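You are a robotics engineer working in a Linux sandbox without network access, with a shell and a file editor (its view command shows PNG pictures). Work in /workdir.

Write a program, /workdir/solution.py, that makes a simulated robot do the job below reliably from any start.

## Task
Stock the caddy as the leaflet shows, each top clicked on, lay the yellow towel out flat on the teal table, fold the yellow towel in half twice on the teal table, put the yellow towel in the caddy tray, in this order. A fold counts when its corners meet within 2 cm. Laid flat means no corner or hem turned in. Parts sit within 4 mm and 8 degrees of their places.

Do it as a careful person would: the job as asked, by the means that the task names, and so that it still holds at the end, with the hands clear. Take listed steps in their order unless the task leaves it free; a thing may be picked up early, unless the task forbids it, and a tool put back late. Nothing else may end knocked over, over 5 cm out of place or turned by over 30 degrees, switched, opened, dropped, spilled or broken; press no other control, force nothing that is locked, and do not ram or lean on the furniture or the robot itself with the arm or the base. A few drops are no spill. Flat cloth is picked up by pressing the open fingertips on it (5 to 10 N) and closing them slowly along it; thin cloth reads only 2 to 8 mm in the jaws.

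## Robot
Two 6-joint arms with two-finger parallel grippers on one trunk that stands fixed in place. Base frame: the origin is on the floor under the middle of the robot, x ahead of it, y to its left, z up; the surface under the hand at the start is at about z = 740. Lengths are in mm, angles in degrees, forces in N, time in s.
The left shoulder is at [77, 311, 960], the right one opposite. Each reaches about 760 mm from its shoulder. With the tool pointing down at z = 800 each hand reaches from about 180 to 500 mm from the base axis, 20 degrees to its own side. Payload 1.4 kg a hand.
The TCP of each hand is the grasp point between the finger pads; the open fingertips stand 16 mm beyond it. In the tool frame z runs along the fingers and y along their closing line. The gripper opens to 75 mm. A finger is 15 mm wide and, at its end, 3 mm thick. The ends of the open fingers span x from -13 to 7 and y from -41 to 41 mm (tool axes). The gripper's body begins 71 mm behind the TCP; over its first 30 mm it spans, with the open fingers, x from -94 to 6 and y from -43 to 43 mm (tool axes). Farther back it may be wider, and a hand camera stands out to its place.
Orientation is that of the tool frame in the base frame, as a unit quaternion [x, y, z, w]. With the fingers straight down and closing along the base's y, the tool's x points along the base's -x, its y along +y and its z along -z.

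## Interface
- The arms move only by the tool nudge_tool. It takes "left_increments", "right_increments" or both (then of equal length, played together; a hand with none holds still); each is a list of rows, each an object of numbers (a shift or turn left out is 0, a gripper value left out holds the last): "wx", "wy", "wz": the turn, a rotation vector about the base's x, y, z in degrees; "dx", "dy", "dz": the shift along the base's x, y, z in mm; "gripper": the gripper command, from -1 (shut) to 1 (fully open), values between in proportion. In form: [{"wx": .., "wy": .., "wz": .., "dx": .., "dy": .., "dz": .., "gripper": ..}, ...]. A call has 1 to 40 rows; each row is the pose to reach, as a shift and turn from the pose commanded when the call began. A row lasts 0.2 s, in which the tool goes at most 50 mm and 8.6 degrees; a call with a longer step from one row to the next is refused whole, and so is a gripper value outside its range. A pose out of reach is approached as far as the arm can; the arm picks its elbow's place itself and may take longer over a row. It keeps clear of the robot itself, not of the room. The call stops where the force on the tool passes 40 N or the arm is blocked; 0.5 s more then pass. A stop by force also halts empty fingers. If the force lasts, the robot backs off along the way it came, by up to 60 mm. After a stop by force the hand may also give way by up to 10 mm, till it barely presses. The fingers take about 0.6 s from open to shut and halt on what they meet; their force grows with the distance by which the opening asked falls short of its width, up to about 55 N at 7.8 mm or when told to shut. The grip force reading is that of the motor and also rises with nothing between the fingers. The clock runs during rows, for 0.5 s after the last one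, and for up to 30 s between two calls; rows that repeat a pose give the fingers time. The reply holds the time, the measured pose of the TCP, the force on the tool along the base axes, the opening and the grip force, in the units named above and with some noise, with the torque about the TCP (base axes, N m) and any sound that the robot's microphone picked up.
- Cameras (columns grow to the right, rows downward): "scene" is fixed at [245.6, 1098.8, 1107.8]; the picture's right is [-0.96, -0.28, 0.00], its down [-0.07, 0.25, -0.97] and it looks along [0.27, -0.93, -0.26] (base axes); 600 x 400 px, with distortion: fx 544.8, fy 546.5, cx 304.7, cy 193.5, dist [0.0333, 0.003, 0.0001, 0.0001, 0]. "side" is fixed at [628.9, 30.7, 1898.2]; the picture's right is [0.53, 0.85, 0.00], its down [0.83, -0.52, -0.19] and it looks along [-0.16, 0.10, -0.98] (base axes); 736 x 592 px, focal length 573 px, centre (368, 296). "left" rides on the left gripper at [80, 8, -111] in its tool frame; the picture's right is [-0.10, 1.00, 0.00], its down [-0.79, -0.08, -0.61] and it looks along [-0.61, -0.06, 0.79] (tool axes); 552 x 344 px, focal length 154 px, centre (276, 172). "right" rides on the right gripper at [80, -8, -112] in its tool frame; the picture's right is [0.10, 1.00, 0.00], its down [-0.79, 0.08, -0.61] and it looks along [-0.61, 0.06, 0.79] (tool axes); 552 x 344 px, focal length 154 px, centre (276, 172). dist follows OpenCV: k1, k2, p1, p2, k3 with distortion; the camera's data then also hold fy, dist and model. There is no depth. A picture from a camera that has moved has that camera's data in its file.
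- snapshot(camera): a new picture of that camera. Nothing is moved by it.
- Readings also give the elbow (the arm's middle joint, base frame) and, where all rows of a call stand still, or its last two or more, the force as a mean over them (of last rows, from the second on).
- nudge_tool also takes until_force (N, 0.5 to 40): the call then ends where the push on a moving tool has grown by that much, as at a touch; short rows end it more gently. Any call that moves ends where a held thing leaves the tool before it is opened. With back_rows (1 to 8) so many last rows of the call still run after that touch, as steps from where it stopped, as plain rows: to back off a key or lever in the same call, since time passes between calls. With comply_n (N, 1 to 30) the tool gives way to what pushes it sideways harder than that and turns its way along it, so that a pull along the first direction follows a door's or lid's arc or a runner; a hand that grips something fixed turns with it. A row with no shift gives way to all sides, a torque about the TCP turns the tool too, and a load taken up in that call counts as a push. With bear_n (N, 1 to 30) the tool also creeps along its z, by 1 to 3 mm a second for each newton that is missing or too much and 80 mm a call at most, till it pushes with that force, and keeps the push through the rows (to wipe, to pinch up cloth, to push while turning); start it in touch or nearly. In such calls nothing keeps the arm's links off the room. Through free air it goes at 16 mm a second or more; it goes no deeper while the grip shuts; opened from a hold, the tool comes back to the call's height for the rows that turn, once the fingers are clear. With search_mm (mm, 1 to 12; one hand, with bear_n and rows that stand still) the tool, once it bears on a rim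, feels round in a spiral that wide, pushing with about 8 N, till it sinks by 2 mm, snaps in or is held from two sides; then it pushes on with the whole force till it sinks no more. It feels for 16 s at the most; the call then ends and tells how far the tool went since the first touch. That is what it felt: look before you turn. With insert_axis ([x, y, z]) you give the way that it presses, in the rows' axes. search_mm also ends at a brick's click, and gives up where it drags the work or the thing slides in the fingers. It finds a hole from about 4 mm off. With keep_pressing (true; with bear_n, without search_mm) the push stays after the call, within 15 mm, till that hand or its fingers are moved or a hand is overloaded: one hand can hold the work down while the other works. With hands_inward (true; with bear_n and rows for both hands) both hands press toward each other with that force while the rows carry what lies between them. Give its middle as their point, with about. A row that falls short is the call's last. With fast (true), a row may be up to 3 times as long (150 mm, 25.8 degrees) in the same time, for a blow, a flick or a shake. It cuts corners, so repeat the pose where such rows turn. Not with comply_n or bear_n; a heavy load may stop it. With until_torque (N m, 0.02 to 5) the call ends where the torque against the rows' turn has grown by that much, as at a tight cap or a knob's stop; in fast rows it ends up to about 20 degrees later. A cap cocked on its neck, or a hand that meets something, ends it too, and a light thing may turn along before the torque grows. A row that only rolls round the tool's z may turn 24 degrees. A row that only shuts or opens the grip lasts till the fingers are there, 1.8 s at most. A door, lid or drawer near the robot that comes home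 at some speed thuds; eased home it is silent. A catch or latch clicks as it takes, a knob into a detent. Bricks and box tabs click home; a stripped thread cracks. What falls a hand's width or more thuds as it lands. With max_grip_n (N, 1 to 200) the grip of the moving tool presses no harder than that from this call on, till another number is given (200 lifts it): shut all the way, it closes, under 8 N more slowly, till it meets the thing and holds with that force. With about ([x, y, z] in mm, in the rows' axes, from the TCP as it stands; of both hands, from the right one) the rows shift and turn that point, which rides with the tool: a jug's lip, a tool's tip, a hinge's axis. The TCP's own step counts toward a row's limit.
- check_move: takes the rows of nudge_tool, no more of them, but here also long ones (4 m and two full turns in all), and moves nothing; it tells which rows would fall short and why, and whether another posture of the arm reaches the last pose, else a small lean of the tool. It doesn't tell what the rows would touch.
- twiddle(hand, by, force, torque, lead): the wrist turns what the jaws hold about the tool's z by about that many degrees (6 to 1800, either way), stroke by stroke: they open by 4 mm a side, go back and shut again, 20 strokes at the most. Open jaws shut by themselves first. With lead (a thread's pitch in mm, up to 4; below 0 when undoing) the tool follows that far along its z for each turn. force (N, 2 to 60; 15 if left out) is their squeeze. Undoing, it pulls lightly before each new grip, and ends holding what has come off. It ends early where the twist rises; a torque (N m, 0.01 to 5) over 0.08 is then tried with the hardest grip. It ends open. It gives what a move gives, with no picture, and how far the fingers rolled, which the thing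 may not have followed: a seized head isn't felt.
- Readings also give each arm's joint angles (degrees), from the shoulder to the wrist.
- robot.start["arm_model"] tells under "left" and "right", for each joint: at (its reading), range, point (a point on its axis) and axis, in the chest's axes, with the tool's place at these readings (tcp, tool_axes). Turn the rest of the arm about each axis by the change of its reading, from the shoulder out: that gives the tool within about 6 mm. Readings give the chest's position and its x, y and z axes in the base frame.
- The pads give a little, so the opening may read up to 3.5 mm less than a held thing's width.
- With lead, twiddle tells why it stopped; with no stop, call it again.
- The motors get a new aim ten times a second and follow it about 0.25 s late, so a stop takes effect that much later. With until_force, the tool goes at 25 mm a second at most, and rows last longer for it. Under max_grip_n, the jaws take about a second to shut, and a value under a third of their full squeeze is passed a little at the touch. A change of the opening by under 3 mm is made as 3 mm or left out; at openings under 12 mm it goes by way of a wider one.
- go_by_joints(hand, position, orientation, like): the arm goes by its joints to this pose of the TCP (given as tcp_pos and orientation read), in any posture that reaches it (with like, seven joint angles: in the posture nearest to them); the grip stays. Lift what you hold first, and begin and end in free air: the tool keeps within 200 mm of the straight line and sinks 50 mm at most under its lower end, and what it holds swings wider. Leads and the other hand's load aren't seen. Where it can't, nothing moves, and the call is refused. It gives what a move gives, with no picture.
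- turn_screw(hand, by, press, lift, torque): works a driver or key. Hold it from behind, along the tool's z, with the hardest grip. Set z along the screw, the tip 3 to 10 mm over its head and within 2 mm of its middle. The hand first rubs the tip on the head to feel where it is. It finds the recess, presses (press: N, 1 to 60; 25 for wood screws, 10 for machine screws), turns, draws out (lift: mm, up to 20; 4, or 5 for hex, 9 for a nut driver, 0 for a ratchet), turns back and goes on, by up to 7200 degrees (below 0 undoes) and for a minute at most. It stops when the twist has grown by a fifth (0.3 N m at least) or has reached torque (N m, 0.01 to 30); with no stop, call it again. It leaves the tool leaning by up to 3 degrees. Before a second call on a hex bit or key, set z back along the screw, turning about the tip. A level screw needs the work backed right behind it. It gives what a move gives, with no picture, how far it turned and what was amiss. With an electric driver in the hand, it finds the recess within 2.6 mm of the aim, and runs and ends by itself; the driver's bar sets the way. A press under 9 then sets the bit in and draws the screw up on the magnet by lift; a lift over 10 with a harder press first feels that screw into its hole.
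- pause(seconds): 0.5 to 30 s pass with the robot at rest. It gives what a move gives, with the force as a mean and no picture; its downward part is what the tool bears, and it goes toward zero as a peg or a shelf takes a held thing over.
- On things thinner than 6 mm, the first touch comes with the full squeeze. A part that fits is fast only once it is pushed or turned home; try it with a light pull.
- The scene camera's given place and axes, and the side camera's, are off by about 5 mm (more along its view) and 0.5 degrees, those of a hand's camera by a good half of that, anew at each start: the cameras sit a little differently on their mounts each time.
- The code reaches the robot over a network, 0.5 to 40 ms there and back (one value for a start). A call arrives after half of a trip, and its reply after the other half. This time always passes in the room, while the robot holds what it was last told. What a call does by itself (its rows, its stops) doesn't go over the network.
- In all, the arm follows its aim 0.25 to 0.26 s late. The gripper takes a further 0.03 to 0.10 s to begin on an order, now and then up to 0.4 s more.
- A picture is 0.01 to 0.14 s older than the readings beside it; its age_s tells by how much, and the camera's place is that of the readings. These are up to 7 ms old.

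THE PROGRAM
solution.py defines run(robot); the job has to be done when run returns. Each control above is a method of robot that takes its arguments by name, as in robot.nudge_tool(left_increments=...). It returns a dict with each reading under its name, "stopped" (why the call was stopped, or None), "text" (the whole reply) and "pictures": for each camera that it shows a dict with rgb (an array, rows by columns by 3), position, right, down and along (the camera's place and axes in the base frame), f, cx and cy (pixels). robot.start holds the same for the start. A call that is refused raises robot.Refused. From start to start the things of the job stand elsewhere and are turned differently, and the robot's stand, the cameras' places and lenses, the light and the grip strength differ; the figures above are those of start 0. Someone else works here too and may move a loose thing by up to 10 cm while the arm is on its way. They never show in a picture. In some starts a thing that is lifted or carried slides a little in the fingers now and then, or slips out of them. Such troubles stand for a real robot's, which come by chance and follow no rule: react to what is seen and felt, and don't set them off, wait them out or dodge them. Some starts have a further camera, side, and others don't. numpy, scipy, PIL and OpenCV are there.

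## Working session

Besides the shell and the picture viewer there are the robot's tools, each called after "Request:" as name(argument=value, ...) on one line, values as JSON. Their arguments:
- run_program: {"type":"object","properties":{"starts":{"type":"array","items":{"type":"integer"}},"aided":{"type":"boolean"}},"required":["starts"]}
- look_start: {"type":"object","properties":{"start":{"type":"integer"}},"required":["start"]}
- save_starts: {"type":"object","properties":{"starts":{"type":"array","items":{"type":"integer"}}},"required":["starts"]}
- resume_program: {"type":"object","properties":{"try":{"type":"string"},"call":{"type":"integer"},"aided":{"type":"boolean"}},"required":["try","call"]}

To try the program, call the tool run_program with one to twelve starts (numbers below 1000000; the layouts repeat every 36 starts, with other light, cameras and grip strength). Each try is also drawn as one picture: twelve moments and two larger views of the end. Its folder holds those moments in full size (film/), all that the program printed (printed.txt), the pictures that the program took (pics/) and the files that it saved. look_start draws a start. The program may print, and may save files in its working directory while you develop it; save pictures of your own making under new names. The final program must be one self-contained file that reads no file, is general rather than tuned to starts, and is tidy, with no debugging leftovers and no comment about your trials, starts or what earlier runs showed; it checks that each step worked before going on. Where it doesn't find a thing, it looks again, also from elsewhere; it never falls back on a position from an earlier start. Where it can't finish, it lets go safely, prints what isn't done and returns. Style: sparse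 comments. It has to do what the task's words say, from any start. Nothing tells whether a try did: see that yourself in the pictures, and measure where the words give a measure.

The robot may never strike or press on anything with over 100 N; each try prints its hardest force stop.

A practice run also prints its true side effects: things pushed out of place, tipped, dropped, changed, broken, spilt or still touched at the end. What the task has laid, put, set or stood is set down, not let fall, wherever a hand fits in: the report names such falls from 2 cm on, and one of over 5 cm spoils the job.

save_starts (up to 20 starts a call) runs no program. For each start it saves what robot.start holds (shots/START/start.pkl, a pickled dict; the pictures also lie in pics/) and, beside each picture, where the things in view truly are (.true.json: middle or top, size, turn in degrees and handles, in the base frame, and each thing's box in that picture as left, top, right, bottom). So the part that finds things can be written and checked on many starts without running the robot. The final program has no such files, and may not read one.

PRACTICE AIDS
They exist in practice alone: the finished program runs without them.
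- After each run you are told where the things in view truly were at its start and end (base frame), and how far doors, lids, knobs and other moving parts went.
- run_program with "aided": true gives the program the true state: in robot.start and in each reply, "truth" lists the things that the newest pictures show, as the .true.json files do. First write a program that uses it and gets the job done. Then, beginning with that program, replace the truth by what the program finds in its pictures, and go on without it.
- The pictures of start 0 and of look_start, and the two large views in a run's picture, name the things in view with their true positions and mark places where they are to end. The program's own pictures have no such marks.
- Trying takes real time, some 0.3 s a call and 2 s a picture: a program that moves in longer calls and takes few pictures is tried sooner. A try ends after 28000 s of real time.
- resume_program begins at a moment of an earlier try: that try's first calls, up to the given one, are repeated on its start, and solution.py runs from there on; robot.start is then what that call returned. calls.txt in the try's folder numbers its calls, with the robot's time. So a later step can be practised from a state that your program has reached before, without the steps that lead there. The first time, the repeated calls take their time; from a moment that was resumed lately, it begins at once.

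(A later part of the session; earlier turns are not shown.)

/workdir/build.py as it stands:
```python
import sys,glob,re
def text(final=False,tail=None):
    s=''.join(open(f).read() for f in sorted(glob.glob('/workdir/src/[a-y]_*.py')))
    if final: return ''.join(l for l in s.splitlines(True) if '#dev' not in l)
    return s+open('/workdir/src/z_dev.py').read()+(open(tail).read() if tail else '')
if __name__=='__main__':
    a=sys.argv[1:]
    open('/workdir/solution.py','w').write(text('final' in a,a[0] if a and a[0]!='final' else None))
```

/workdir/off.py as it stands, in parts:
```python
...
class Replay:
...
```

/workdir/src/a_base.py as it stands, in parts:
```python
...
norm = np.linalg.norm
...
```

```bash
cd /workdir && cat src/z_dev.py; grep -n "#dev" src/[a-y]*.py | grep -v "note(" | cut -c1-220; sed -n 200,208p runs/040_start326/calls.txt
```

```text
import os, pickle, time, traceback
DEV = {'t0': time.time(), 'log': None, 'n': 0, 'time': 0}
cv2.setNumThreads(1)
np.set_printoptions(precision=1, suppress=True, linewidth=200)


def note(*words):
    text = ' '.join('%.2f' % w if isinstance(w, (float, np.floating)) else str(w) for w in words)
    print('[%d %.0fs %.0fr]' % (DEV['n'], DEV['time'], time.time() - DEV['t0']), text, file=DEV['log'], flush=True)


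def keep(name, rgb):
    if DEV['log'] or DEV.get('dir'):
        cv2.imwrite(os.path.join(DEV.get('dir', '.'), '%04d_%s.png' % (DEV['n'], name)), np.clip(rgb, 0, 255).astype(np.uint8)[..., ::-1])


class Recorder:
    def __init__(self, robot):
        self.robot, self.start, self.Refused = robot, robot.start, robot.Refused
        self.file = open('calls.pkl', 'wb'); DEV['log'] = open('notes.txt', 'w'); self.put('start', {}, robot.start)

    def put(self, name, args, reply):
        r = dict(reply)
        if 'truth' in r: DEV['truth'] = {t['name']: t for t in r['truth']}
        DEV['time'] = r.get('time', DEV['time'])
        r['pictures'] = {k: dict(p, rgb=cv2.imencode('.png', p['rgb'])[1]) for k, p in r.get('pictures', {}).items()}
        pickle.dump((name, args, r), self.file); self.file.flush()

    def __getattr__(self, name):
        def call(**args):
            DEV['n'] += 1
            try: reply = getattr(self.robot, name)(**args)
            except self.Refused as e:
                self.put(name, args, {'refused': str(e)}); note('REFUSED', e); raise
            self.put(name, args, reply)
            return reply
        return call


_run = globals().get('run')


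def run(robot):
    robot = Recorder(robot)
    try: globals().get('trial', _run)(robot)
    except Exception:
        note(traceback.format_exc()); print(traceback.format_exc()[-300:])


def variant(*values):
    try: return values[int(os.getcwd().split('start')[1].split('_')[0]) % len(values)]
    except Exception: return values[0]


NAMES = {'tin': 'wax tin', 'applicator': 'wax applicator', 'bottle': 'polish bottle', 'lid': 'wax tin lid', 'cap': 'polish cap', 'grip': 'applicator grip'}


def _offset(self):
    t = DEV.get('truth', {}).get('waxing caddy')
    if t and self.scene.caddy: DEV['off'] = np.r_[self.scene.caddy.xy - t['centre'][:2], 0]
    return DEV.get('off', np.zeros(3))


def _truth(self, name, foot, view=None, held=False):
    t = DEV.get('truth', {}).get(NAMES[name])
    if not t: return ''
    return 'true-est %s tilt %s' % (np.r_[t['centre'][:2], t['centre'][2] - t['size'][2] / 2] + _offset(self) - foot, t.get('tilt'))


def _report(self, tag):
    s = self.scene
    note(tag, 'caddy', s.caddy.pose, 'off', _offset(self), 'leaflet', s.leaflet and s.leaflet.pose, {k: p.xy for k, p in s.parts.items()})


Cell.truth, Cell.report = _truth, _report


class _Out(pickle.Pickler):
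    def persistent_id(self, obj):
        if isinstance(obj, type) and globals().get(obj.__name__) is obj: return obj.__name__
        if isinstance(obj, Recorder) or type(obj).__name__ == 'Replay': return 'robot'
        if isinstance(obj, np.ndarray) and obj.ndim > 1 and obj.size > 150000: return 'none'


def checkpoint(state, tag=''):
    if DEV['log']:
        with open('state_%04d.pkl' % DEV['n'], 'wb') as f: _Out(f).dump(state)
        note('checkpoint', tag)


def restore(path, robot):
    class In(pickle.Unpickler):
        def persistent_load(self, name): return robot if name == 'robot' else None if name == 'none' else globals()[name]
    DEV['n'] = int(path[-8:-4])
    return In(open(path, 'rb')).load()


def _towel(h):
    t = DEV.get('truth', {}).get('yellow towel')
    return (np.array(t['own_corners']) + _offset(h.cell) - [0, 0, TABLE], t) if t else (None, None)


def true_corner(h, xy):
    c, t = _towel(h)
    if c is None: return ''
    k = int(np.argmin(norm(c[:, :2] - xy, axis=1)))
    return 'true %d at %s' % (k, np.r_[c[k, :2] - xy, c[k, 2]])


def _flat(c): return ' '.join('(%d %d %d)' % tuple(p) for p in c.round())


def held(h, grips, tag):
    for arm in grips: keep(tag.replace(' ', '') + '_' + arm.side, arm.snap().rgb)
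    try: keep(tag.replace(' ', '') + '_scene', h.rig.call('snapshot', camera='scene')['pictures']['scene']['rgb']) if tag in ('taut', 'over', 'carried') else None
    except Exception: pass
    c, t = _towel(h)
    note(tag, [(arm.side, arm.width, (h.tip(arm) - [0, 0, TABLE]).round()) for arm in grips], '' if c is None else _flat(c))


def show(h, tag):
    c, t = _towel(h); s = h.shape
    g = Grid(h.last - 250, h.last + 250, 1.25)
    im = np.ascontiguousarray(np.clip(g.average(h.views, lambda v: v.rgb, 3, 0.001)[0], 0, 255).astype(np.uint8))
    f = lambda p: tuple(np.int32(g.cells(p[:2]) + .5))
    if tag != 'end':
        for p in s.outline: cv2.circle(im, f(p), 0, (255, 0, 0), -1)
        for k in s.corners(160): cv2.putText(im, '%d' % k.angle, f(k.xy - 22 * k.inward + [4, -12]), 0, .4, (0, 0, 0))
    if c is not None:
        for k, p in enumerate(c): cv2.circle(im, f(p), 2, (0, 0, 255), 1); cv2.putText(im, '%d:%d' % (k, p[2]), f(p + [-8 * (k - 1.5), 4, 0]), 0, .35, (255, 255, 255))
        note(tag, _flat(c), 'open', t['lies_open'], 'top', t['top_z'] - TABLE, 'area', s.area / 332 ** 2, 'SPREAD', max(norm((a - b)[:2]) for a in c for b in c))
    keep(tag, im)
    if c is not None and t['lies_open'] < 0.6 and s.measure()[2] < 25 or tag == 'end':
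        with open('views_%04d.pkl' % DEV['n'], 'wb') as f: pickle.dump([(np.uint8(v.rgb), np.uint8(v.clear), v.p, v.R, v.focal, v.centre) for v in h.views] + [[k.xy for k in s.quad() or []], c], f)
src/d_parts.py:156:            part.score = (round(best, 2), round(matched, 2), round(grid.best(np.where(norm(grid.xy - xy, axis=2) < 35, 0, score))[1], 2))  #dev
src/d_parts.py:157:            part.rival = grid.best(np.where(norm(grid.xy - xy, axis=2) < 35, 0, score))[0]  #dev
src/f_look.py:54:        self.report("survey")  #dev
src/g_stock.py:32:            checkpoint(self, name)  #dev
src/i_towel.py:121:                    show(self, "shape")  #dev
src/i_towel.py:187:        held(self, grips, "taken")  #dev
src/j_fold.py:20:            checkpoint(self, "pass")  #dev
src/j_fold.py:189:        held(self, grips, "taut")  #dev
src/j_fold.py:199:            held(self, grips, "laid")  #dev
src/j_fold.py:244:                held(self, grips, "over")  #dev
src/j_fold.py:271:            held(self, [], "laid over")  #dev
src/j_fold.py:316:        checkpoint(self, "fold again")  #dev
src/j_fold.py:321:            show(self, "closer")  #dev
src/j_fold.py:331:        held(self, [arm], "over")  #dev
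src/j_fold.py:365:        checkpoint(self, "stow")  #dev
src/j_fold.py:388:        held(self, [arm], "carried")  #dev
src/j_fold.py:397:        held(self, [arm], "in tray")  #dev
src/j_fold.py:414:        self.last = tray; show(self, "end")  #dev
200 301.8 s nudge_tool
201 301.9 s snapshot
202 304.0 s nudge_tool
203 308.8 s nudge_tool
204 310.3 s nudge_tool
205 310.4 s snapshot
206 313.8 s nudge_tool
207 316.1 s nudge_tool
208 320.7 s nudge_tool
```

```bash
cd /workdir && grep -n "pause" src/*.py | cut -c1-220; grep -a "^\[15[0-9] \|^\[16[0-3] " runs/040_start344/notes.txt | cut -c1-200
```

```text
src/e_motion.py:146:            self.rig.call("pause", seconds=1.5)
[151 205s 490r] shape (376 -164 3) (265 -282 7) (395 -248 44) (464 -49 3) open 0.31 top 65.00 area 0.30 SPREAD 306.41
[151 205s 490r] flat? [0. 0. 0. 0.] stray inf area 0.30 None
[151 205s 490r] pair 2.44 [457.9 -21. ] [ 262.5 -283.5] 8.48
[155 212s 505r] agrees [0. 0.]
[155 212s 505r] agrees [0.  1.4]
[155 212s 505r] take left yaw -36 tilt 10 al 0.97 bite 36.00 [457.9 -21. ] moved [-1.8 -3.1] angle 83 true 3 at [  8.1 -25.1   3. ]
[155 212s 505r] take right yaw -43 tilt 0 al 0.97 bite 36.00 [ 262.5 -283.5] moved [ 1.4 -2. ] angle 90 true 1 at [1.3 3.3 7. ]
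[157 219s 538r] shut [(6.1, array([5.4, 6.4, 3.6]), np.float64(8.4)), (4.6, array([-2. , -6.4,  1.6]), np.float64(11.0))]
[161 223s 560r] taken [('left', 4.2, array([442., -53.,  13.])), ('right', 4.2, array([ 291., -265.,   12.]))] (376 -164 3) (286 -262 15) (398 -251 36) (455 -42 3)
```

```bash
cd /workdir && sed -n 135,152p src/e_motion.py; sed -n 175,200p src/i_towel.py; grep -n "def holds" -A25 src/*.py
```

```text
    def settle(self, p, R, within=1.0, tries=2):
        for _ in range(tries):
            at, frame = self.pose()
            if norm(at - p) < within and norm(turn_of(R @ frame.T)) < 0.01:
                break
            self.trust_readings()
            self.move(Step(p, R))

    def snap(self):
        if self.q[2] < np.radians(50):
            self.rig.call("pause", seconds=1.5)
        picture = self.rig.call("snapshot", camera=self.side)["pictures"][self.side]
        return View(self.model, self.q, self.width, picture)


class Rig:
    def __init__(self, robot):
        self.rig.move({arm: [Step(*goals[arm], grip.opening), Step(*grip.pose(14 + grip.pile), pace=14)]
                       for arm, grip in grips.items()})
        return grips

    def shut(self, grips):
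        """Pinches the cloth and lifts it a little; tells whether it is held."""
        for arm in grips:
            arm.trust_readings()
        self.rig.move({arm: grip.steps() for arm, grip in grips.items()}, rest=2)
        note("shut", [(arm.width, arm.pose()[0] - grip.pose(0, 0)[0], arm.force[2]) for arm, grip in grips.items()])  #dev
        self.rig.move({arm: [Step(*grip.pose(0, 0), 0.0, rows=2), Step(*grip.pose(14, 0), pace=7)]
                       for arm, grip in grips.items()})
        held(self, grips, "taken")  #dev
        if self.holds(grips):
            return True
        self.let_go({arm: -grip.corner.inward for arm, grip in grips.items()})
        return False

    def take(self, grips, refine=None):
        """Returns the grips as they were made, or None with the hands empty."""
        grips = self.approach(grips, refine)
        return grips if grips and self.shut(grips) else None

    def take_one(self, arm, options, refine=None):
        self.cell.park(self.cell.other(arm))
        grips = options and self.take({arm: options[0][1]}, refine)
src/i_towel.py:204:    def holds(arms):
src/i_towel.py-205-        return all(arm.width > 0.4 and arm.asked < 20 for arm in arms)
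src/i_towel.py-206-
src/i_towel.py-207-    def posture(self, arm, xy, height, yaw):
src/i_towel.py-208-        """The most upright pose that has the fingertips there without stretching the arm."""
src/i_towel.py-209-        radial, options = arm.radial(xy), []
src/i_towel.py-210-        upright = attitude(radial + np.clip(wrap(yaw - radial), -104, 104))
src/i_towel.py-211-        for swing in range(0, int(min(47 + height / 6, 85)), 3):
src/i_towel.py-212-            pose = tip_pose(xy, height, arm.swung(upright, xy, swing))
src/i_towel.py-213-            options.append((min(arm.model.bend(*pose), 48), swing, pose))
src/i_towel.py-214-            if options[-1][0] == 48:
src/i_towel.py-215-                break
src/i_towel.py-216-        note("UNREACHED", arm.side, xy, height) if max(option[0] for option in options) < 20 else None  #dev
src/i_towel.py-217-        return max(options, key=lambda option: option[:2])[2]
src/i_towel.py-218-
src/i_towel.py-219-    def room(self, poses, opening=34.0):
src/i_towel.py-220-        return clearance(poses, opening, self.scene.obstacles(self.scene.towel))
src/i_towel.py-221-
src/i_towel.py-222-    def course(self, arm, places):
src/i_towel.py-223-        """Poses through (xy, height, yaw) places, with the hand turned aside where it would come near something."""
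src/i_towel.py-224-        options = []
src/i_towel.py-225-        for aside in (0, 25, -25, 50, -50):
src/i_towel.py-226-            poses = [self.posture(arm, xy, height, yaw + aside * min(2.5 * (k + 1) / len(places), 1))
src/i_towel.py-227-                     for k, (xy, height, yaw) in enumerate(places)]
src/i_towel.py-228-            options.append((self.room(poses) - abs(aside) / 10, poses))
src/i_towel.py-229-            if self.room(poses) > 20:
```

```bash
cd /workdir && cat > t90.py <<'EOF'
# full replay with the final build; the dev build's extra pictures are skipped
from off import *
m=types.ModuleType('sol'); t=build.text(final=True); open('/tmp/sol_fin.py','w').write(t); exec(compile(t,'/tmp/sol_fin.py','exec'),m.__dict__)
m.DEV={'time':0}
class Skip(Replay):
    def __getattr__(s,name):
        inner=Replay.__getattr__(s,name)
        def call(**a):
            while s.i+1<len(s.c) and s.c[s.i+1][0] in('snapshot','pause') and (s.c[s.i+1][0]!=name or s.c[s.i+1][1].get('camera')!=a.get('camera')): s.i+=1
            return inner(**a)
        return call
for run in sys.argv[1:]:
    r=Skip(run,m)
    try: m.run(r); print('returned',run,r.i,len(r.c))
    except End as e: print('END',run,e,r.i,len(r.c))
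EOF
(python3 t90.py 040_start326 040_start344 040_start336 > /tmp/a.txt 2>&1) & (python3 t90.py 040_start346 040_start339 040_start340 > /tmp/b.txt 2>&1); wait; cat /tmp/a.txt /tmp/b.txt; python3 build.py final
```

```text
returned 040_start326 357 358
END 040_start344 end 282 282
returned 040_start336 342 343
returned 040_start346 576 577
returned 040_start339 361 362
returned 040_start340 330 331
```

Request:
run_program(starts=[360,363,365,367,370,373,377,380,383,388,391,394], aided=false)

```text
start 360: the program ran to its end; ended at 549 s after 310 calls; force stops 0; side effects: none; picture: runs/041_start360/film.png
truly, at the start (base frame, mm): wax tin middle [382.0, 108.0, 760.0], turned 0.0 degrees; wax applicator middle [652.0, 172.0, 759.0], turned -18.0 degrees; polish bottle middle [520.0, 111.0, 789.0], turned -108.0 degrees; wax tin lid middle [603.0, -18.0, 746.0], turned 128.0 degrees; polish cap middle [366.0, -45.0, 750.0], turned -174.0 degrees; applicator grip middle [449.0, 77.0, 754.0], turned 172.0 degrees; yellow towel middle [484.0, -262.0, 760.0], its own corners [[474.0, -260.0, 742.0], [427.0, -414.0, 764.0], [571.0, -332.0, 761.0], [520.0, -117.0, 743.0]], 36% lying open; teal table top [591.0, 0.0, 740.0], turned -90.0 degrees; caddy tray top [420.0, 340.0, 748.0], turned -90.0 degrees; waxing caddy middle [420.0, 305.0, 755.0], turned -90.0 degrees
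truly, at the end (base frame, mm): wax tin middle [348.0, 192.0, 768.0], turned -5.0 degrees; wax applicator middle [421.0, 192.0, 767.0], turned -54.0 degrees; polish bottle middle [492.0, 193.0, 797.0], turned -100.0 degrees; wax tin lid middle [348.0, 192.0, 784.0], turned 91.0 degrees; polish cap middle [492.0, 193.0, 842.0], turned -139.0 degrees; applicator grip middle [421.0, 192.0, 790.0], turned -175.0 degrees; yellow towel middle [406.0, 334.0, 764.0], its own corners [[338.0, 418.0, 769.0], [354.0, 429.0, 758.0], [347.0, 427.0, 753.0], [344.0, 418.0, 751.0]], 24% lying open; teal table top [591.0, 0.0, 740.0], turned -90.0 degrees; caddy tray top [420.0, 340.0, 748.0], turned -90.0 degrees; waxing caddy middle [420.0, 305.0, 755.0], turned -90.0 degrees

start 363: the program ran to its end; ended at 465 s after 274 calls; force stops 0; side effects: none; picture: runs/041_start363/film.png
truly, at the start (base frame, mm): wax tin middle [300.0, 143.0, 760.0], turned 19.0 degrees; wax applicator middle [495.0, 80.0, 759.0], turned -177.0 degrees; polish bottle middle [265.0, 5.0, 789.0], turned -171.0 degrees; wax tin lid middle [420.0, 87.0, 746.0], turned -86.0 degrees; polish cap middle [367.0, 1.0, 750.0], turned 164.0 degrees; applicator grip middle [199.0, 134.0, 754.0], turned 93.0 degrees; yellow towel middle [334.0, -258.0, 761.0], its own corners [[336.0, -256.0, 742.0], [286.0, -397.0, 743.0], [429.0, -332.0, 753.0], [367.0, -108.0, 743.0]], 35% lying open; teal table top [491.0, 50.0, 740.0], turned -90.0 degrees; caddy tray top [320.0, 390.0, 748.0], turned -90.0 degrees; waxing caddy middle [320.0, 355.0, 755.0], turned -90.0 degrees
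truly, at the end (base frame, mm): wax tin middle [249.0, 241.0, 768.0], turned 5.0 degrees; wax applicator middle [319.0, 242.0, 767.0], turned -163.0 degrees; polish bottle middle [391.0, 243.0, 797.0], turned -125.0 degrees; wax tin lid middle [249.0, 241.0, 784.0], turned -43.0 degrees; polish cap middle [391.0, 243.0, 842.0], turned -160.0 degrees; applicator grip middle [319.0, 242.0, 790.0], turned 43.0 degrees; yellow towel middle [297.0, 380.0, 763.0], its own corners [[253.0, 480.0, 763.0], [236.0, 468.0, 767.0], [242.0, 472.0, 751.0], [239.0, 477.0, 756.0]], 24% lying open; teal table top [491.0, 50.0, 740.0], turned -90.0 degrees; caddy tray top [320.0, 390.0, 748.0], turned -90.0 degrees; waxing caddy middle [320.0, 355.0, 755.0], turned -90.0 degrees; leaflet middle [636.0, 372.0, 873.0], turned -93.0 degrees

start 365: the program ran to its end; ended at 473 s after 284 calls; force stops 0; side effects: none; picture: runs/041_start365/film.png
truly, at the start (base frame, mm): wax tin middle [319.0, 152.0, 760.0], turned 83.0 degrees; wax applicator middle [598.0, 13.0, 759.0], turned 107.0 degrees; polish bottle middle [521.0, 123.0, 789.0], turned 114.0 degrees; wax tin lid middle [391.0, 65.0, 746.0], turned 131.0 degrees; polish cap middle [359.0, -47.0, 750.0], turned 43.0 degrees; applicator grip middle [391.0, 166.0, 754.0], turned 180.0 degrees; yellow towel middle [450.0, -236.0, 762.0], its own corners [[446.0, -222.0, 743.0], [428.0, -378.0, 743.0], [548.0, -271.0, 767.0], [436.0, -70.0, 743.0]], 32% lying open; teal table top [541.0, 50.0, 740.0], turned -90.0 degrees; caddy tray top [370.0, 390.0, 748.0], turned -90.0 degrees; waxing caddy middle [370.0, 355.0, 755.0], turned -90.0 degrees; leaflet middle [611.0, 411.0, 873.0], turned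 -95.0 degrees
truly, at the end (base frame, mm): wax tin middle [298.0, 243.0, 768.0], turned 70.0 degrees; wax applicator middle [371.0, 242.0, 767.0], turned 124.0 degrees; polish bottle middle [441.0, 242.0, 797.0], turned 126.0 degrees; wax tin lid middle [298.0, 243.0, 784.0], turned 154.0 degrees; polish cap middle [441.0, 242.0, 842.0], turned 87.0 degrees; applicator grip middle [371.0, 242.0, 790.0], turned -154.0 degrees; yellow towel middle [357.0, 383.0, 763.0], its own corners [[290.0, 467.0, 769.0], [302.0, 482.0, 759.0], [292.0, 476.0, 756.0], [293.0, 472.0, 751.0]], 24% lying open; teal table top [541.0, 50.0, 740.0], turned -90.0 degrees; caddy tray top [370.0, 390.0, 748.0], turned -90.0 degrees; waxing caddy middle [370.0, 355.0, 755.0], turned -90.0 degrees; leaflet middle [611.0, 411.0, 873.0], turned -95.0 degrees

start 367: the program ran to its end; ended at 481 s after 277 calls; force stops 0; side effects: none; picture: runs/041_start367/film.png
truly, at the start (base frame, mm): wax tin middle [394.0, 32.0, 760.0], turned -52.0 degrees; wax applicator middle [280.0, 151.0, 759.0], turned -40.0 degrees; polish bottle middle [549.0, 256.0, 789.0], turned -49.0 degrees; wax tin lid middle [450.0, 152.0, 746.0], turned -160.0 degrees; polish cap middle [611.0, 76.0, 750.0], turned -17.0 degrees; applicator grip middle [264.0, -33.0, 754.0], turned -142.0 degrees; yellow towel middle [475.0, -224.0, 761.0], its own corners [[482.0, -221.0, 743.0], [380.0, -344.0, 743.0], [544.0, -301.0, 782.0], [561.0, -112.0, 743.0]], 33% lying open; teal table top [541.0, 50.0, 740.0], turned -90.0 degrees; caddy tray top [370.0, 390.0, 748.0], turned -90.0 degrees; waxing caddy middle [370.0, 355.0, 755.0], turned -90.0 degrees
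truly, at the end (base frame, mm): wax tin middle [299.0, 243.0, 768.0], turned -56.0 degrees; wax applicator middle [370.0, 241.0, 767.0], turned -1.0 degrees; polish bottle middle [441.0, 242.0, 797.0], turned -53.0 degrees; wax tin lid middle [299.0, 243.0, 784.0], turned -138.0 degrees; polish cap middle [441.0, 242.0, 842.0], turned -2.0 degrees; applicator grip middle [370.0, 241.0, 790.0], turned -92.0 degrees; yellow towel middle [359.0, 387.0, 763.0], its own corners [[282.0, 465.0, 769.0], [296.0, 481.0, 759.0], [295.0, 474.0, 755.0], [294.0, 470.0, 751.0]], 25% lying open; teal table top [541.0, 50.0, 740.0], turned -90.0 degrees; caddy tray top [370.0, 390.0, 748.0], turned -90.0 degrees; waxing caddy middle [370.0, 355.0, 755.0], turned -90.0 degrees

start 370: the program ran to its end; ended at 501 s after 290 calls; force stops 0; side effects: none; picture: runs/041_start370/film.png
truly, at the start (base frame, mm): wax tin middle [585.0, 64.0, 760.0], turned -125.0 degrees; wax applicator middle [301.0, 67.0, 759.0], turned -175.0 degrees; polish bottle middle [492.0, 0.0, 789.0], turned 3.0 degrees; wax tin lid middle [478.0, 84.0, 746.0], turned 150.0 degrees; polish cap middle [597.0, 130.0, 750.0], turned -92.0 degrees; applicator grip middle [301.0, 159.0, 754.0], turned 158.0 degrees; yellow towel middle [469.0, -229.0, 761.0], its own corners [[468.0, -217.0, 743.0], [388.0, -346.0, 744.0], [532.0, -311.0, 770.0], [536.0, -61.0, 743.0]], 33% lying open; teal table top [541.0, 50.0, 740.0], turned -90.0 degrees; caddy tray top [370.0, 390.0, 748.0], turned -90.0 degrees; waxing caddy middle [370.0, 355.0, 755.0], turned -90.0 degrees
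truly, at the end (base frame, mm): wax tin middle [299.0, 242.0, 768.0], turned -143.0 degrees; wax applicator middle [370.0, 241.0, 767.0], turned -141.0 degrees; polish bottle middle [441.0, 242.0, 797.0], turned 32.0 degrees; wax tin lid middle [299.0, 242.0, 784.0], turned 164.0 degrees; polish cap middle [441.0, 242.0, 842.0], turned -39.0 degrees; applicator grip middle [370.0, 241.0, 790.0], turned -165.0 degrees; yellow towel middle [357.0, 379.0, 767.0], its own corners [[294.0, 458.0, 751.0], [288.0, 462.0, 774.0], [293.0, 470.0, 762.0], [291.0, 469.0, 756.0]], 21% lying open; teal table top [541.0, 50.0, 740.0], turned -90.0 degrees; caddy tray top [370.0, 390.0, 748.0], turned -90.0 degrees; waxing caddy middle [370.0, 355.0, 755.0], turned -90.0 degrees

start 373: the program ran to its end; ended at 486 s after 293 calls; force stops 0; side effects: none; picture: runs/041_start373/film.png
truly, at the start (base frame, mm): wax tin middle [335.0, -140.0, 760.0], turned -82.0 degrees; wax applicator middle [399.0, -56.0, 759.0], turned 151.0 degrees; polish bottle middle [533.0, 64.0, 789.0], turned 152.0 degrees; wax tin lid middle [230.0, -164.0, 746.0], turned -88.0 degrees; polish cap middle [348.0, 12.0, 750.0], turned -69.0 degrees; applicator grip middle [198.0, 9.0, 754.0], turned 105.0 degrees; yellow towel middle [349.0, -399.0, 760.0], its own corners [[350.0, -399.0, 742.0], [284.0, -537.0, 743.0], [421.0, -486.0, 743.0], [407.0, -257.0, 743.0]], 35% lying open; teal table top [491.0, -100.0, 740.0], turned -90.0 degrees; caddy tray top [320.0, 240.0, 748.0], turned -90.0 degrees; waxing caddy middle [320.0, 205.0, 755.0], turned -90.0 degrees
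truly, at the end (base frame, mm): wax tin middle [248.0, 93.0, 768.0], turned -102.0 degrees; wax applicator middle [320.0, 91.0, 767.0], turned 172.0 degrees; polish bottle middle [392.0, 93.0, 797.0], turned 147.0 degrees; wax tin lid middle [248.0, 93.0, 784.0], turned -122.0 degrees; polish cap middle [392.0, 93.0, 842.0], turned -56.0 degrees; applicator grip middle [320.0, 91.0, 790.0], turned 101.0 degrees; yellow towel middle [305.0, 235.0, 764.0], its own corners [[229.0, 310.0, 771.0], [243.0, 327.0, 756.0], [238.0, 316.0, 756.0], [242.0, 320.0, 751.0]], 24% lying open; teal table top [491.0, -100.0, 740.0], turned -90.0 degrees; caddy tray top [320.0, 240.0, 748.0], turned -90.0 degrees; waxing caddy middle [320.0, 205.0, 755.0], turned -90.0 degrees; leaflet middle [606.0, 338.0, 873.0], turned -83.0 degrees

start 377: the program ran to its end; ended at 657 s after 355 calls; force stops 0; side effects: none; picture: runs/041_start377/film.png
truly, at the start (base frame, mm): wax tin middle [321.0, -7.0, 760.0], turned 62.0 degrees; wax applicator middle [527.0, -142.0, 759.0], turned -179.0 degrees; polish bottle middle [463.0, -85.0, 789.0], turned -95.0 degrees; wax tin lid middle [341.0, -89.0, 746.0], turned 93.0 degrees; polish cap middle [565.0, 11.0, 750.0], turned 103.0 degrees; applicator grip middle [290.0, -168.0, 754.0], turned -130.0 degrees; yellow towel middle [395.0, -421.0, 761.0], its own corners [[405.0, -428.0, 743.0], [266.0, -507.0, 754.0], [412.0, -507.0, 771.0], [499.0, -327.0, 743.0]], 31% lying open; teal table top [541.0, -100.0, 740.0], turned -90.0 degrees; caddy tray top [370.0, 240.0, 748.0], turned -90.0 degrees; waxing caddy middle [370.0, 205.0, 755.0], turned -90.0 degrees
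truly, at the end (base frame, mm): wax tin middle [298.0, 93.0, 768.0], turned 70.0 degrees; wax applicator middle [369.0, 92.0, 767.0], turned -48.0 degrees; polish bottle middle [442.0, 93.0, 797.0], turned -80.0 degrees; wax tin lid middle [298.0, 93.0, 784.0], turned 90.0 degrees; polish cap middle [442.0, 93.0, 842.0], turned 172.0 degrees; applicator grip middle [369.0, 92.0, 790.0], turned -84.0 degrees; yellow towel middle [356.0, 235.0, 763.0], its own corners [[287.0, 317.0, 773.0], [296.0, 331.0, 757.0], [294.0, 330.0, 752.0], [299.0, 321.0, 751.0]], 25% lying open; teal table top [541.0, -100.0, 740.0], turned -90.0 degrees; caddy tray top [370.0, 240.0, 748.0], turned -90.0 degrees; waxing caddy middle [370.0, 205.0, 755.0], turned -90.0 degrees

start 380: the program ran to its end; ended at 638 s after 337 calls; force stops 0; side effects: none; picture: runs/041_start380/film.png
truly, at the start (base frame, mm): wax tin middle [328.0, 26.0, 760.0], turned 177.0 degrees; wax applicator middle [302.0, 205.0, 759.0], turned 66.0 degrees; polish bottle middle [553.0, 176.0, 789.0], turned 121.0 degrees; wax tin lid middle [537.0, 57.0, 746.0], turned 73.0 degrees; polish cap middle [436.0, 199.0, 750.0], turned -67.0 degrees; applicator grip middle [382.0, 94.0, 754.0], turned -108.0 degrees; yellow towel middle [371.0, -170.0, 762.0], its own corners [[376.0, -167.0, 743.0], [265.0, -285.0, 747.0], [395.0, -251.0, 784.0], [464.0, -53.0, 743.0]], 31% lying open; teal table top [491.0, 100.0, 740.0], turned -90.0 degrees; caddy tray top [320.0, 440.0, 748.0], turned -90.0 degrees; waxing caddy middle [320.0, 405.0, 755.0], turned -90.0 degrees
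truly, at the end (base frame, mm): wax tin middle [249.0, 292.0, 768.0], turned 146.0 degrees; wax applicator middle [319.0, 291.0, 767.0], turned 85.0 degrees; polish bottle middle [393.0, 292.0, 797.0], turned 133.0 degrees; wax tin lid middle [249.0, 292.0, 784.0], turned 9.0 degrees; polish cap middle [393.0, 292.0, 842.0], turned -52.0 degrees; applicator grip middle [319.0, 291.0, 790.0], turned -137.0 degrees; yellow towel middle [305.0, 435.0, 763.0], its own corners [[239.0, 523.0, 755.0], [238.0, 527.0, 762.0], [227.0, 511.0, 775.0], [239.0, 516.0, 751.0]], 24% lying open; teal table top [491.0, 100.0, 740.0], turned -90.0 degrees; caddy tray top [320.0, 440.0, 748.0], turned -90.0 degrees; waxing caddy middle [320.0, 405.0, 755.0], turned -90.0 degrees; leaflet middle [610.0, 482.0, 873.0], turned -100.0 degrees

start 383: the program ran to its end; ended at 440 s after 269 calls; force stops 0; side effects: none; picture: runs/041_start383/film.png
truly, at the start (base frame, mm): wax tin middle [498.0, 141.0, 760.0], turned -115.0 degrees; wax applicator middle [276.0, 14.0, 759.0], turned -87.0 degrees; polish bottle middle [564.0, 8.0, 789.0], turned 23.0 degrees; wax tin lid middle [299.0, 101.0, 746.0], turned 9.0 degrees; polish cap middle [409.0, 62.0, 750.0], turned 3.0 degrees; applicator grip middle [249.0, -137.0, 754.0], turned -157.0 degrees; yellow towel middle [363.0, -288.0, 762.0], its own corners [[365.0, -272.0, 742.0], [317.0, -401.0, 756.0], [443.0, -370.0, 751.0], [401.0, -136.0, 743.0]], 32% lying open; teal table top [491.0, 0.0, 740.0], turned -90.0 degrees; caddy tray top [320.0, 340.0, 748.0], turned -90.0 degrees; waxing caddy middle [320.0, 305.0, 755.0], turned -90.0 degrees
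truly, at the end (base frame, mm): wax tin middle [247.0, 192.0, 768.0], turned -160.0 degrees; wax applicator middle [321.0, 192.0, 767.0], turned -56.0 degrees; polish bottle middle [391.0, 192.0, 797.0], turned 35.0 degrees; wax tin lid middle [247.0, 192.0, 784.0], turned 35.0 degrees; polish cap middle [391.0, 192.0, 842.0], turned 18.0 degrees; applicator grip middle [321.0, 192.0, 790.0], turned -157.0 degrees; yellow towel middle [306.0, 335.0, 764.0], its own corners [[240.0, 424.0, 756.0], [247.0, 431.0, 760.0], [234.0, 414.0, 775.0], [241.0, 422.0, 751.0]], 24% lying open; teal table top [491.0, 0.0, 740.0], turned -90.0 degrees; caddy tray top [320.0, 340.0, 748.0], turned -90.0 degrees; waxing caddy middle [320.0, 305.0, 755.0], turned -90.0 degrees

start 388: the program ran to its end; ended at 571 s after 315 calls; force stops 0; side effects: none; picture: runs/041_start388/film.png
truly, at the start (base frame, mm): wax tin middle [520.0, 41.0, 760.0], turned -135.0 degrees; wax applicator middle [696.0, 160.0, 759.0], turned 65.0 degrees; polish bottle middle [519.0, 116.0, 789.0], turned -3.0 degrees; wax tin lid middle [645.0, 68.0, 746.0], turned 35.0 degrees; polish cap middle [353.0, 130.0, 750.0], turned -150.0 degrees; applicator grip middle [417.0, 77.0, 754.0], turned -79.0 degrees; yellow towel middle [548.0, -212.0, 762.0], its own corners [[556.0, -207.0, 743.0], [444.0, -322.0, 751.0], [592.0, -291.0, 788.0], [632.0, -101.0, 743.0]], 30% lying open; teal table top [641.0, 50.0, 740.0], turned -90.0 degrees; caddy tray top [470.0, 390.0, 748.0], turned -90.0 degrees; waxing caddy middle [470.0, 355.0, 755.0], turned -90.0 degrees
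truly, at the end (base frame, mm): wax tin middle [398.0, 243.0, 768.0], turned -145.0 degrees; wax applicator middle [469.0, 242.0, 767.0], turned 49.0 degrees; polish bottle middle [542.0, 243.0, 797.0], turned 11.0 degrees; wax tin lid middle [398.0, 243.0, 784.0], turned 47.0 degrees; polish cap middle [542.0, 243.0, 842.0], turned -127.0 degrees; applicator grip middle [469.0, 242.0, 790.0], turned -56.0 degrees; yellow towel middle [463.0, 381.0, 765.0], its own corners [[391.0, 458.0, 751.0], [391.0, 459.0, 770.0], [402.0, 469.0, 763.0], [397.0, 469.0, 751.0]], 23% lying open; teal table top [641.0, 50.0, 740.0], turned -90.0 degrees; caddy tray top [470.0, 390.0, 748.0], turned -90.0 degrees; waxing caddy middle [470.0, 355.0, 755.0], turned -90.0 degrees

start 391: the program ran to its end; ended at 461 s after 267 calls; force stops 0; side effects: none; picture: runs/041_start391/film.png
truly, at the start (base frame, mm): wax tin middle [528.0, 90.0, 760.0], turned -135.0 degrees; wax applicator middle [239.0, -36.0, 759.0], turned 58.0 degrees; polish bottle middle [355.0, -117.0, 789.0], turned 160.0 degrees; wax tin lid middle [340.0, -27.0, 746.0], turned -6.0 degrees; polish cap middle [458.0, 12.0, 750.0], turned -112.0 degrees; applicator grip middle [296.0, -198.0, 754.0], turned -43.0 degrees; yellow towel middle [323.0, -349.0, 761.0], its own corners [[326.0, -344.0, 743.0], [270.0, -481.0, 743.0], [421.0, -440.0, 744.0], [375.0, -201.0, 743.0]], 35% lying open; teal table top [491.0, -50.0, 740.0], turned -90.0 degrees; caddy tray top [320.0, 290.0, 748.0], turned -90.0 degrees; waxing caddy middle [320.0, 255.0, 755.0], turned -90.0 degrees; leaflet middle [597.0, 371.0, 873.0], turned -83.0 degrees
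truly, at the end (base frame, mm): wax tin middle [247.0, 142.0, 768.0], turned -151.0 degrees; wax applicator middle [319.0, 142.0, 767.0], turned 135.0 degrees; polish bottle middle [391.0, 142.0, 797.0], turned -172.0 degrees; wax tin lid middle [247.0, 142.0, 784.0], turned -42.0 degrees; polish cap middle [391.0, 142.0, 842.0], turned -101.0 degrees; applicator grip middle [319.0, 142.0, 790.0], turned -40.0 degrees; yellow towel middle [308.0, 279.0, 764.0], its own corners [[259.0, 374.0, 756.0], [261.0, 377.0, 768.0], [240.0, 366.0, 772.0], [253.0, 373.0, 751.0]], 24% lying open; teal table top [491.0, -50.0, 740.0], turned -90.0 degrees; caddy tray top [320.0, 290.0, 748.0], turned -90.0 degrees; waxing caddy middle [320.0, 255.0, 755.0], turned -90.0 degrees; leaflet middle [597.0, 371.0, 873.0], turned -83.0 degrees

start 394: the program ran to its end; ended at 478 s after 279 calls; force stops 0; side effects: none; picture: runs/041_start394/film.png
truly, at the start (base frame, mm): wax tin middle [429.0, 157.0, 760.0], turned 18.0 degrees; wax applicator middle [513.0, 157.0, 759.0], turned 27.0 degrees; polish bottle middle [601.0, 94.0, 789.0], turned 140.0 degrees; wax tin lid middle [327.0, 113.0, 746.0], turned -173.0 degrees; polish cap middle [462.0, 76.0, 750.0], turned 49.0 degrees; applicator grip middle [547.0, -30.0, 754.0], turned -160.0 degrees; yellow towel middle [411.0, -215.0, 759.0], its own corners [[407.0, -215.0, 742.0], [379.0, -375.0, 743.0], [519.0, -268.0, 754.0], [417.0, -52.0, 743.0]], 38% lying open; teal table top [541.0, 50.0, 740.0], turned -90.0 degrees; caddy tray top [370.0, 390.0, 748.0], turned -90.0 degrees; waxing caddy middle [370.0, 355.0, 755.0], turned -90.0 degrees
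truly, at the end (base frame, mm): wax tin middle [298.0, 243.0, 768.0], turned 10.0 degrees; wax applicator middle [370.0, 243.0, 767.0], turned 34.0 degrees; polish bottle middle [441.0, 242.0, 797.0], turned 151.0 degrees; wax tin lid middle [298.0, 243.0, 784.0], turned -153.0 degrees; polish cap middle [441.0, 242.0, 842.0], turned 69.0 degrees; applicator grip middle [370.0, 243.0, 790.0], turned -166.0 degrees; yellow towel middle [357.0, 380.0, 765.0], its own corners [[299.0, 476.0, 762.0], [288.0, 464.0, 771.0], [297.0, 470.0, 751.0], [300.0, 474.0, 757.0]], 23% lying open; teal table top [541.0, 50.0, 740.0], turned -90.0 degrees; caddy tray top [370.0, 390.0, 748.0], turned -90.0 degrees; waxing caddy middle [370.0, 355.0, 755.0], turned -90.0 degrees; leaflet middle [651.0, 516.0, 873.0], turned -88.0 degrees
```

```bash
cd /workdir && cat > t91.py <<'EOF'
import numpy as np
C={360:[[338,418,769],[354,429,758],[347,427,753],[344,418,751]],
363:[[253,480,763],[236,468,767],[242,472,751],[239,477,756]],
365:[[290,467,769],[302,482,759],[292,476,756],[293,472,751]],
367:[[282,465,769],[296,481,759],[295,474,755],[294,470,751]],
370:[[294,458,751],[288,462,774],[293,470,762],[291,469,756]],
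373:[[229,310,771],[243,327,756],[238,316,756],[242,320,751]],
377:[[287,317,773],[296,331,757],[294,330,752],[299,321,751]],
380:[[239,523,755],[238,527,762],[227,511,775],[239,516,751]],
383:[[240,424,756],[247,431,760],[234,414,775],[241,422,751]],
388:[[391,458,751],[391,459,770],[402,469,763],[397,469,751]],
391:[[259,374,756],[261,377,768],[240,366,772],[253,373,751]],
394:[[299,476,762],[288,464,771],[297,470,751],[300,474,757]]}
for k,c in C.items():
    c=np.array(c,float); d=c[:,None]-c
    n=np.linalg.norm(d[...,:2],axis=2)
    print(k,'xy %.1f'%n.max(),'3d %.1f'%np.linalg.norm(d,axis=2).max(),'from mean %.1f'%np.linalg.norm((c-c.mean(0))[:,:2],axis=1).max(),'adjacent',[round(n[i,(i+1)%4]) for i in range(4)])
EOF
python3 t91.py; cat runs/041*/printed.txt; ls runs/041_start391 runs/041_start391/film
```

```text
360 xy 19.4 3d 22.3 from mean 10.2 adjacent [19, 7, 9, 6]
363 xy 20.8 3d 21.2 from mean 12.0 adjacent [21, 7, 6, 14]
365 xy 19.2 3d 21.7 from mean 11.0 adjacent [19, 12, 4, 6]
367 xy 21.3 3d 23.5 from mean 12.3 adjacent [21, 7, 4, 13]
370 xy 12.0 3d 24.1 from mean 7.2 adjacent [7, 9, 2, 11]
373 xy 22.0 3d 26.6 from mean 12.2 adjacent [22, 12, 6, 16]
377 xy 16.6 3d 25.7 from mean 10.4 adjacent [17, 2, 10, 13]
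380 xy 19.4 3d 27.3 from mean 12.0 adjacent [4, 19, 13, 7]
383 xy 21.4 3d 26.2 from mean 10.9 adjacent [10, 21, 11, 2]
388 xy 15.6 3d 22.3 from mean 8.6 adjacent [1, 15, 5, 13]
391 xy 23.7 3d 26.1 from mean 14.8 adjacent [4, 24, 15, 6]
394 xy 16.3 3d 22.7 from mean 10.6 adjacent [16, 11, 5, 2]
runs/041_start391:
calls.txt
film
film.png
pics
printed.txt
solution.py

runs/041_start391/film:
00_0s.png
01_39s.png
02_56s.png
03_81s.png
04_103s.png
05_135s.png
06_161s.png
07_203s.png
08_245s.png
09_308s.png
10_370s.png
11_461s.png
```

View /workdir/runs/041_start391/film.png

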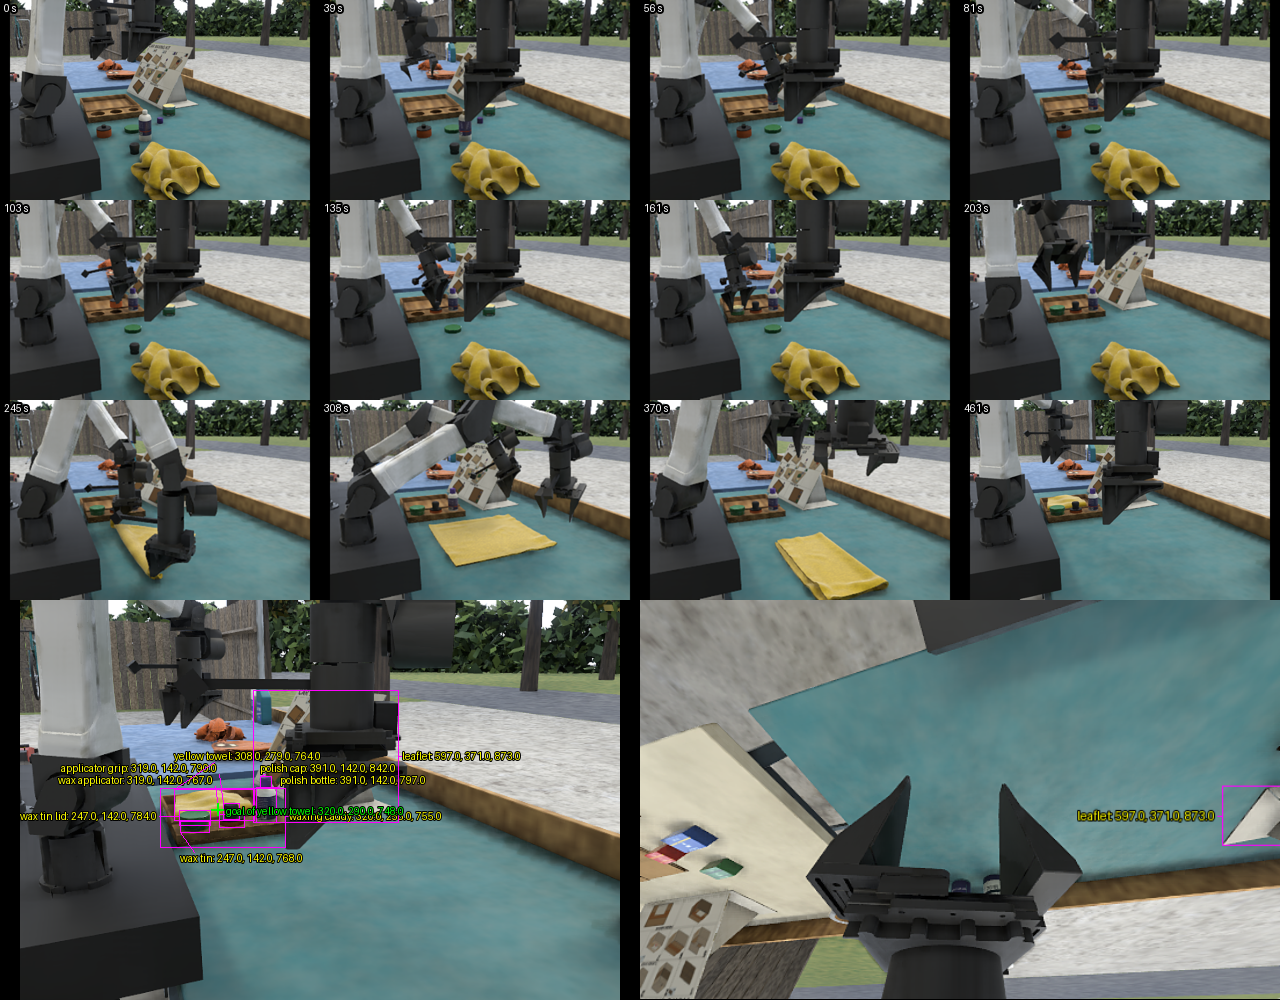

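```bash
cd /workdir && sed -n 1,170p src/j_fold.py | grep -v "#dev"
```

```text
class Folder(Handler):
    """Lays the towel flat, folds it twice and puts it in the tray."""

    SHORT = 17.0
    FOUR_LAYERS = 9.8
    # The fingertips' x, y and height from the tray's middle, and the hand's lean and tilt.
    STOWING = [(55, -55, 270, 5, 15), (55, -74, 195, 5, 15), (15, -78, 160, 5, 10), (-35, -78, 125, 5, 5),
               (-48, -61, 103, 12, 0), (-48, -18, 85, 25, -5), (-48, 22, 55, 37, -5), (-48, 45, 24, 39, -5)]

    def __init__(self, cell):
        super().__init__(cell)
        self.folds, self.tries, self.restarts = 0, 0, 0
        self.dropped, self.near_misses = np.zeros((0, 2)), 0

    def run(self):
        setbacks = 0
        for _ in range(60):
            try:
                if self.advance():
                    return
            except Failure:
                setbacks += 1
                if setbacks > 3:
                    raise
                self.cell.withdraw()
        raise Failure("the towel would not come out right")

    def advance(self):
        """Looks how the towel lies and takes the step that is due. Returns whether the job is done."""
        self.look(160 if self.folds else 200)
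        self.tries += 1
        if self.is_flat() and self.fold_once():
            self.folds, self.tries, self.near_misses = 1, 0, 0
        elif self.folds and self.tries < 6 and self.is_folded(1) and self.shape.measure()[2] < 20:
            if not self.draw_aside():
                self.folds = 2
                self.fold_again()
        elif self.folds == 2 and self.tries < 9 and self.is_folded(2):
            return self.stow() and self.is_stowed()
        else:
            self.folds = 0
            if not (self.is_folded(1, 35) or self.is_folded(2, 35)) or not self.peel():
                self.improve()
        return False

    def bounds(self):
        """How far left the towel may lie, and the x of its far hem when it is laid out."""
        far = max(self.cell.near_edge() + Shape.SIDE + 24, 600.0)
        limit = min(self.scene.caddy.world([[-113, -148, 0], [113, -148, 0]])[:, 1].min() - 45, 100)
        while self.scene.leaflet and self.scene.leaflet.gap(at_height((far - 20, limit), 0)) < 75:
            limit -= 5
        return limit, far

    def is_flat(self):
        _, sides, stray = self.shape.measure()
        return np.abs(sides - 328).max() < 18 and stray < 12.5 and self.shape.area > 0.972 * Shape.SIDE ** 2

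    def is_folded(self, folds, slack=0):
        """Whether the outline is that of the towel folded so often; layers that miss each other make it larger."""
        box = np.array([corner.xy for corner in self.shape.box()])
        sides = np.sort(norm(box[:2] - box[1:3], axis=1))
        return (np.abs(sides - ((168, 337) if folds == 1 else (168, 177))) < np.add(slack, (13, 15))).all() and (
            self.shape.area > (0.91 - slack / 300) * sides.prod())

    def promise(self, a, b):
        """How likely two corners of the outline are the ends of one hem, and a hem that wasn't just tried."""
        count, distance = len(self.shape.outline), norm(a.xy - b.xy)
        rim = Shape.STEP * min((a.index - b.index) % count, (b.index - a.index) % count)
        straight = np.exp(-((distance - Shape.SIDE) / 20) ** 2 - ((rim - distance) / 20) ** 2)
        again = all((norm(self.dropped - corner.xy, axis=1) < 70).any() for corner in (a, b))
        return (a.likeness + b.likeness + 0.8 * min(distance / Shape.SIDE, 1) + straight * a.likeness * b.likeness
                - max(rim - Shape.SIDE - 30, 0) / 150 - max(distance - Shape.SIDE - 15, 0) / 40 - 0.8 * again)

    def improve(self):
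        shape, (limit, far) = self.shape, self.bounds()
        corners = shape.corners(160)
        pairs = sorted(((self.promise(*two), two) for two in itertools.combinations(corners, 2)
                        if norm(two[0].xy - two[1].xy) > 120), key=lambda item: -item[0])
        shift = np.array([far - 170 - shape.centre[0], limit - shape.outline[:, 1].max()])
        options = []
        for promise, two in pairs[:6]:
            if options and promise < max(option[0] for option in options):
                break
            left, right = sorted(two, key=lambda corner: -corner.xy[1])
            if left.xy[1] - right.xy[1] > max(0.34 * norm(left.xy - right.xy), 90):
                cost, grips = self.pair((left, right), bearing(left.xy - right.xy) - 90)
                if grips:
                    options.append((promise - cost / 100 - 0.15 * (not self.trails(grips)), grips))
        merit, grips = max(options, key=lambda option: option[0], default=(-9, None))
        self.dropped = np.zeros((0, 2))
        if grips and merit > pairs[0][0] - 0.6:
            self.hang_out(grips)
        elif norm(shift) > 60:
            self.drag(sorted(corners, key=lambda corner: 0.5 * max(corner.angle - 100, 0) - corner.xy @ unit(shift)), shift)
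        elif grips:
            self.hang_out(grips)
        else:
            arm, grip = self.take_any(sorted(corners, key=lambda corner: -corner.likeness))
            if grip:
                self.spill(arm, grip)

    def take_any(self, corners, shift=0.0):
        """Pinches the first of these corners that a hand reaches."""
        for corner in corners:
            options = [(cost + norm(corner.xy + shift - arm.model.base[:2]) / 20, arm, grip) for arm in self.cell.arms
                       for cost, grip in self.grips(arm, corner, corner.bite, 0.8 * (corner.angle > 125))[:1]]
            if options:
                cost, arm, grip = min(options, key=lambda option: option[0])
                return arm, self.take_one(arm, [(cost, grip)])
        raise Failure("the towel is out of reach")

    def drag(self, corners, shift):
        arm, grip = self.take_any(corners, shift)
        if grip:
            end = grip.xy + shift
            self.steer({arm: [(xy, 18, grip.yaw) for xy in line(grip.anchor, end, 5)[1:]] + [(end, 7, grip.yaw)]})
            self.let_go({arm: -grip.corner.inward})
            self.last = self.last + shift

    def peel(self):
        """Opens a folded towel: skims it lower and lower till the uppermost corner is caught, and hangs it by that."""
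        corner = self.loose_corner(self.shape)
        options = [(cost + 10 * (arm is self.left), arm, grip) for arm in self.cell.arms
                   for cost, grip in self.grips(arm, corner, 40, 0.6)[:1]]
        for level in (22, 16, 9, 5)[2 * (self.shape.area > 0.4 * Shape.SIDE ** 2):] if options else ():
            cost, arm, grip = min(options, key=lambda option: option[0])
            grip = self.take_one(arm, [(cost, grip.at(corner.xy, level))])
            if grip:
                self.spill(arm, grip)
                return True
        return False

    def spill(self, arm, grip):
        """Lifts the towel with one hand till it hangs free, and trails it down onto the table."""
        limit, far = self.bounds()
        start, end = np.array([(far - 200, limit - 165 - 110 * arm.sign), (far - 200, limit - 165 + 130 * arm.sign)])
        places = [(grip.xy, 200), (grip.xy, 350), (grip.xy, 460), (start, 460), (start, 350)]
        places += [(xy, height) for xy, height in zip(line(start, end, 5)[1:], (260, 170, 80, 8))]
        if self.steer({arm: [(xy, height, grip.yaw) for xy, height in places]}):
            self.let_go({arm: unit(end - start)}, 15)
        else:
            self.abandon([arm])
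        self.last = (start + end) / 2

    def trails(self, grips):
        """Whether the cloth lies on the robot's side of the hands, once these are side by side."""
        left, right = grips[self.left].corner, grips[self.right].corner
        return cross(left.xy - right.xy, left.inward + right.inward) > 0

    def hang_out(self, grips):
        """Lifts the towel with both hands, draws it taut between them and drags it down onto the table.

        A curled hem tucks itself under each time, so where little is amiss every third drag goes the other way.
        """
        grips = self.take(grips)
        if grips is None:
            return
        self.near_misses = (self.near_misses + 1) * (self.shape.area > 0.85 * Shape.SIDE ** 2)
        left, right = grips[self.left].anchor, grips[self.right].anchor
        middle, span, across = (left + right) / 2, norm(left - right), bearing(left - right)
        turned, (limit, far) = wrap(90 - across), self.bounds()
```

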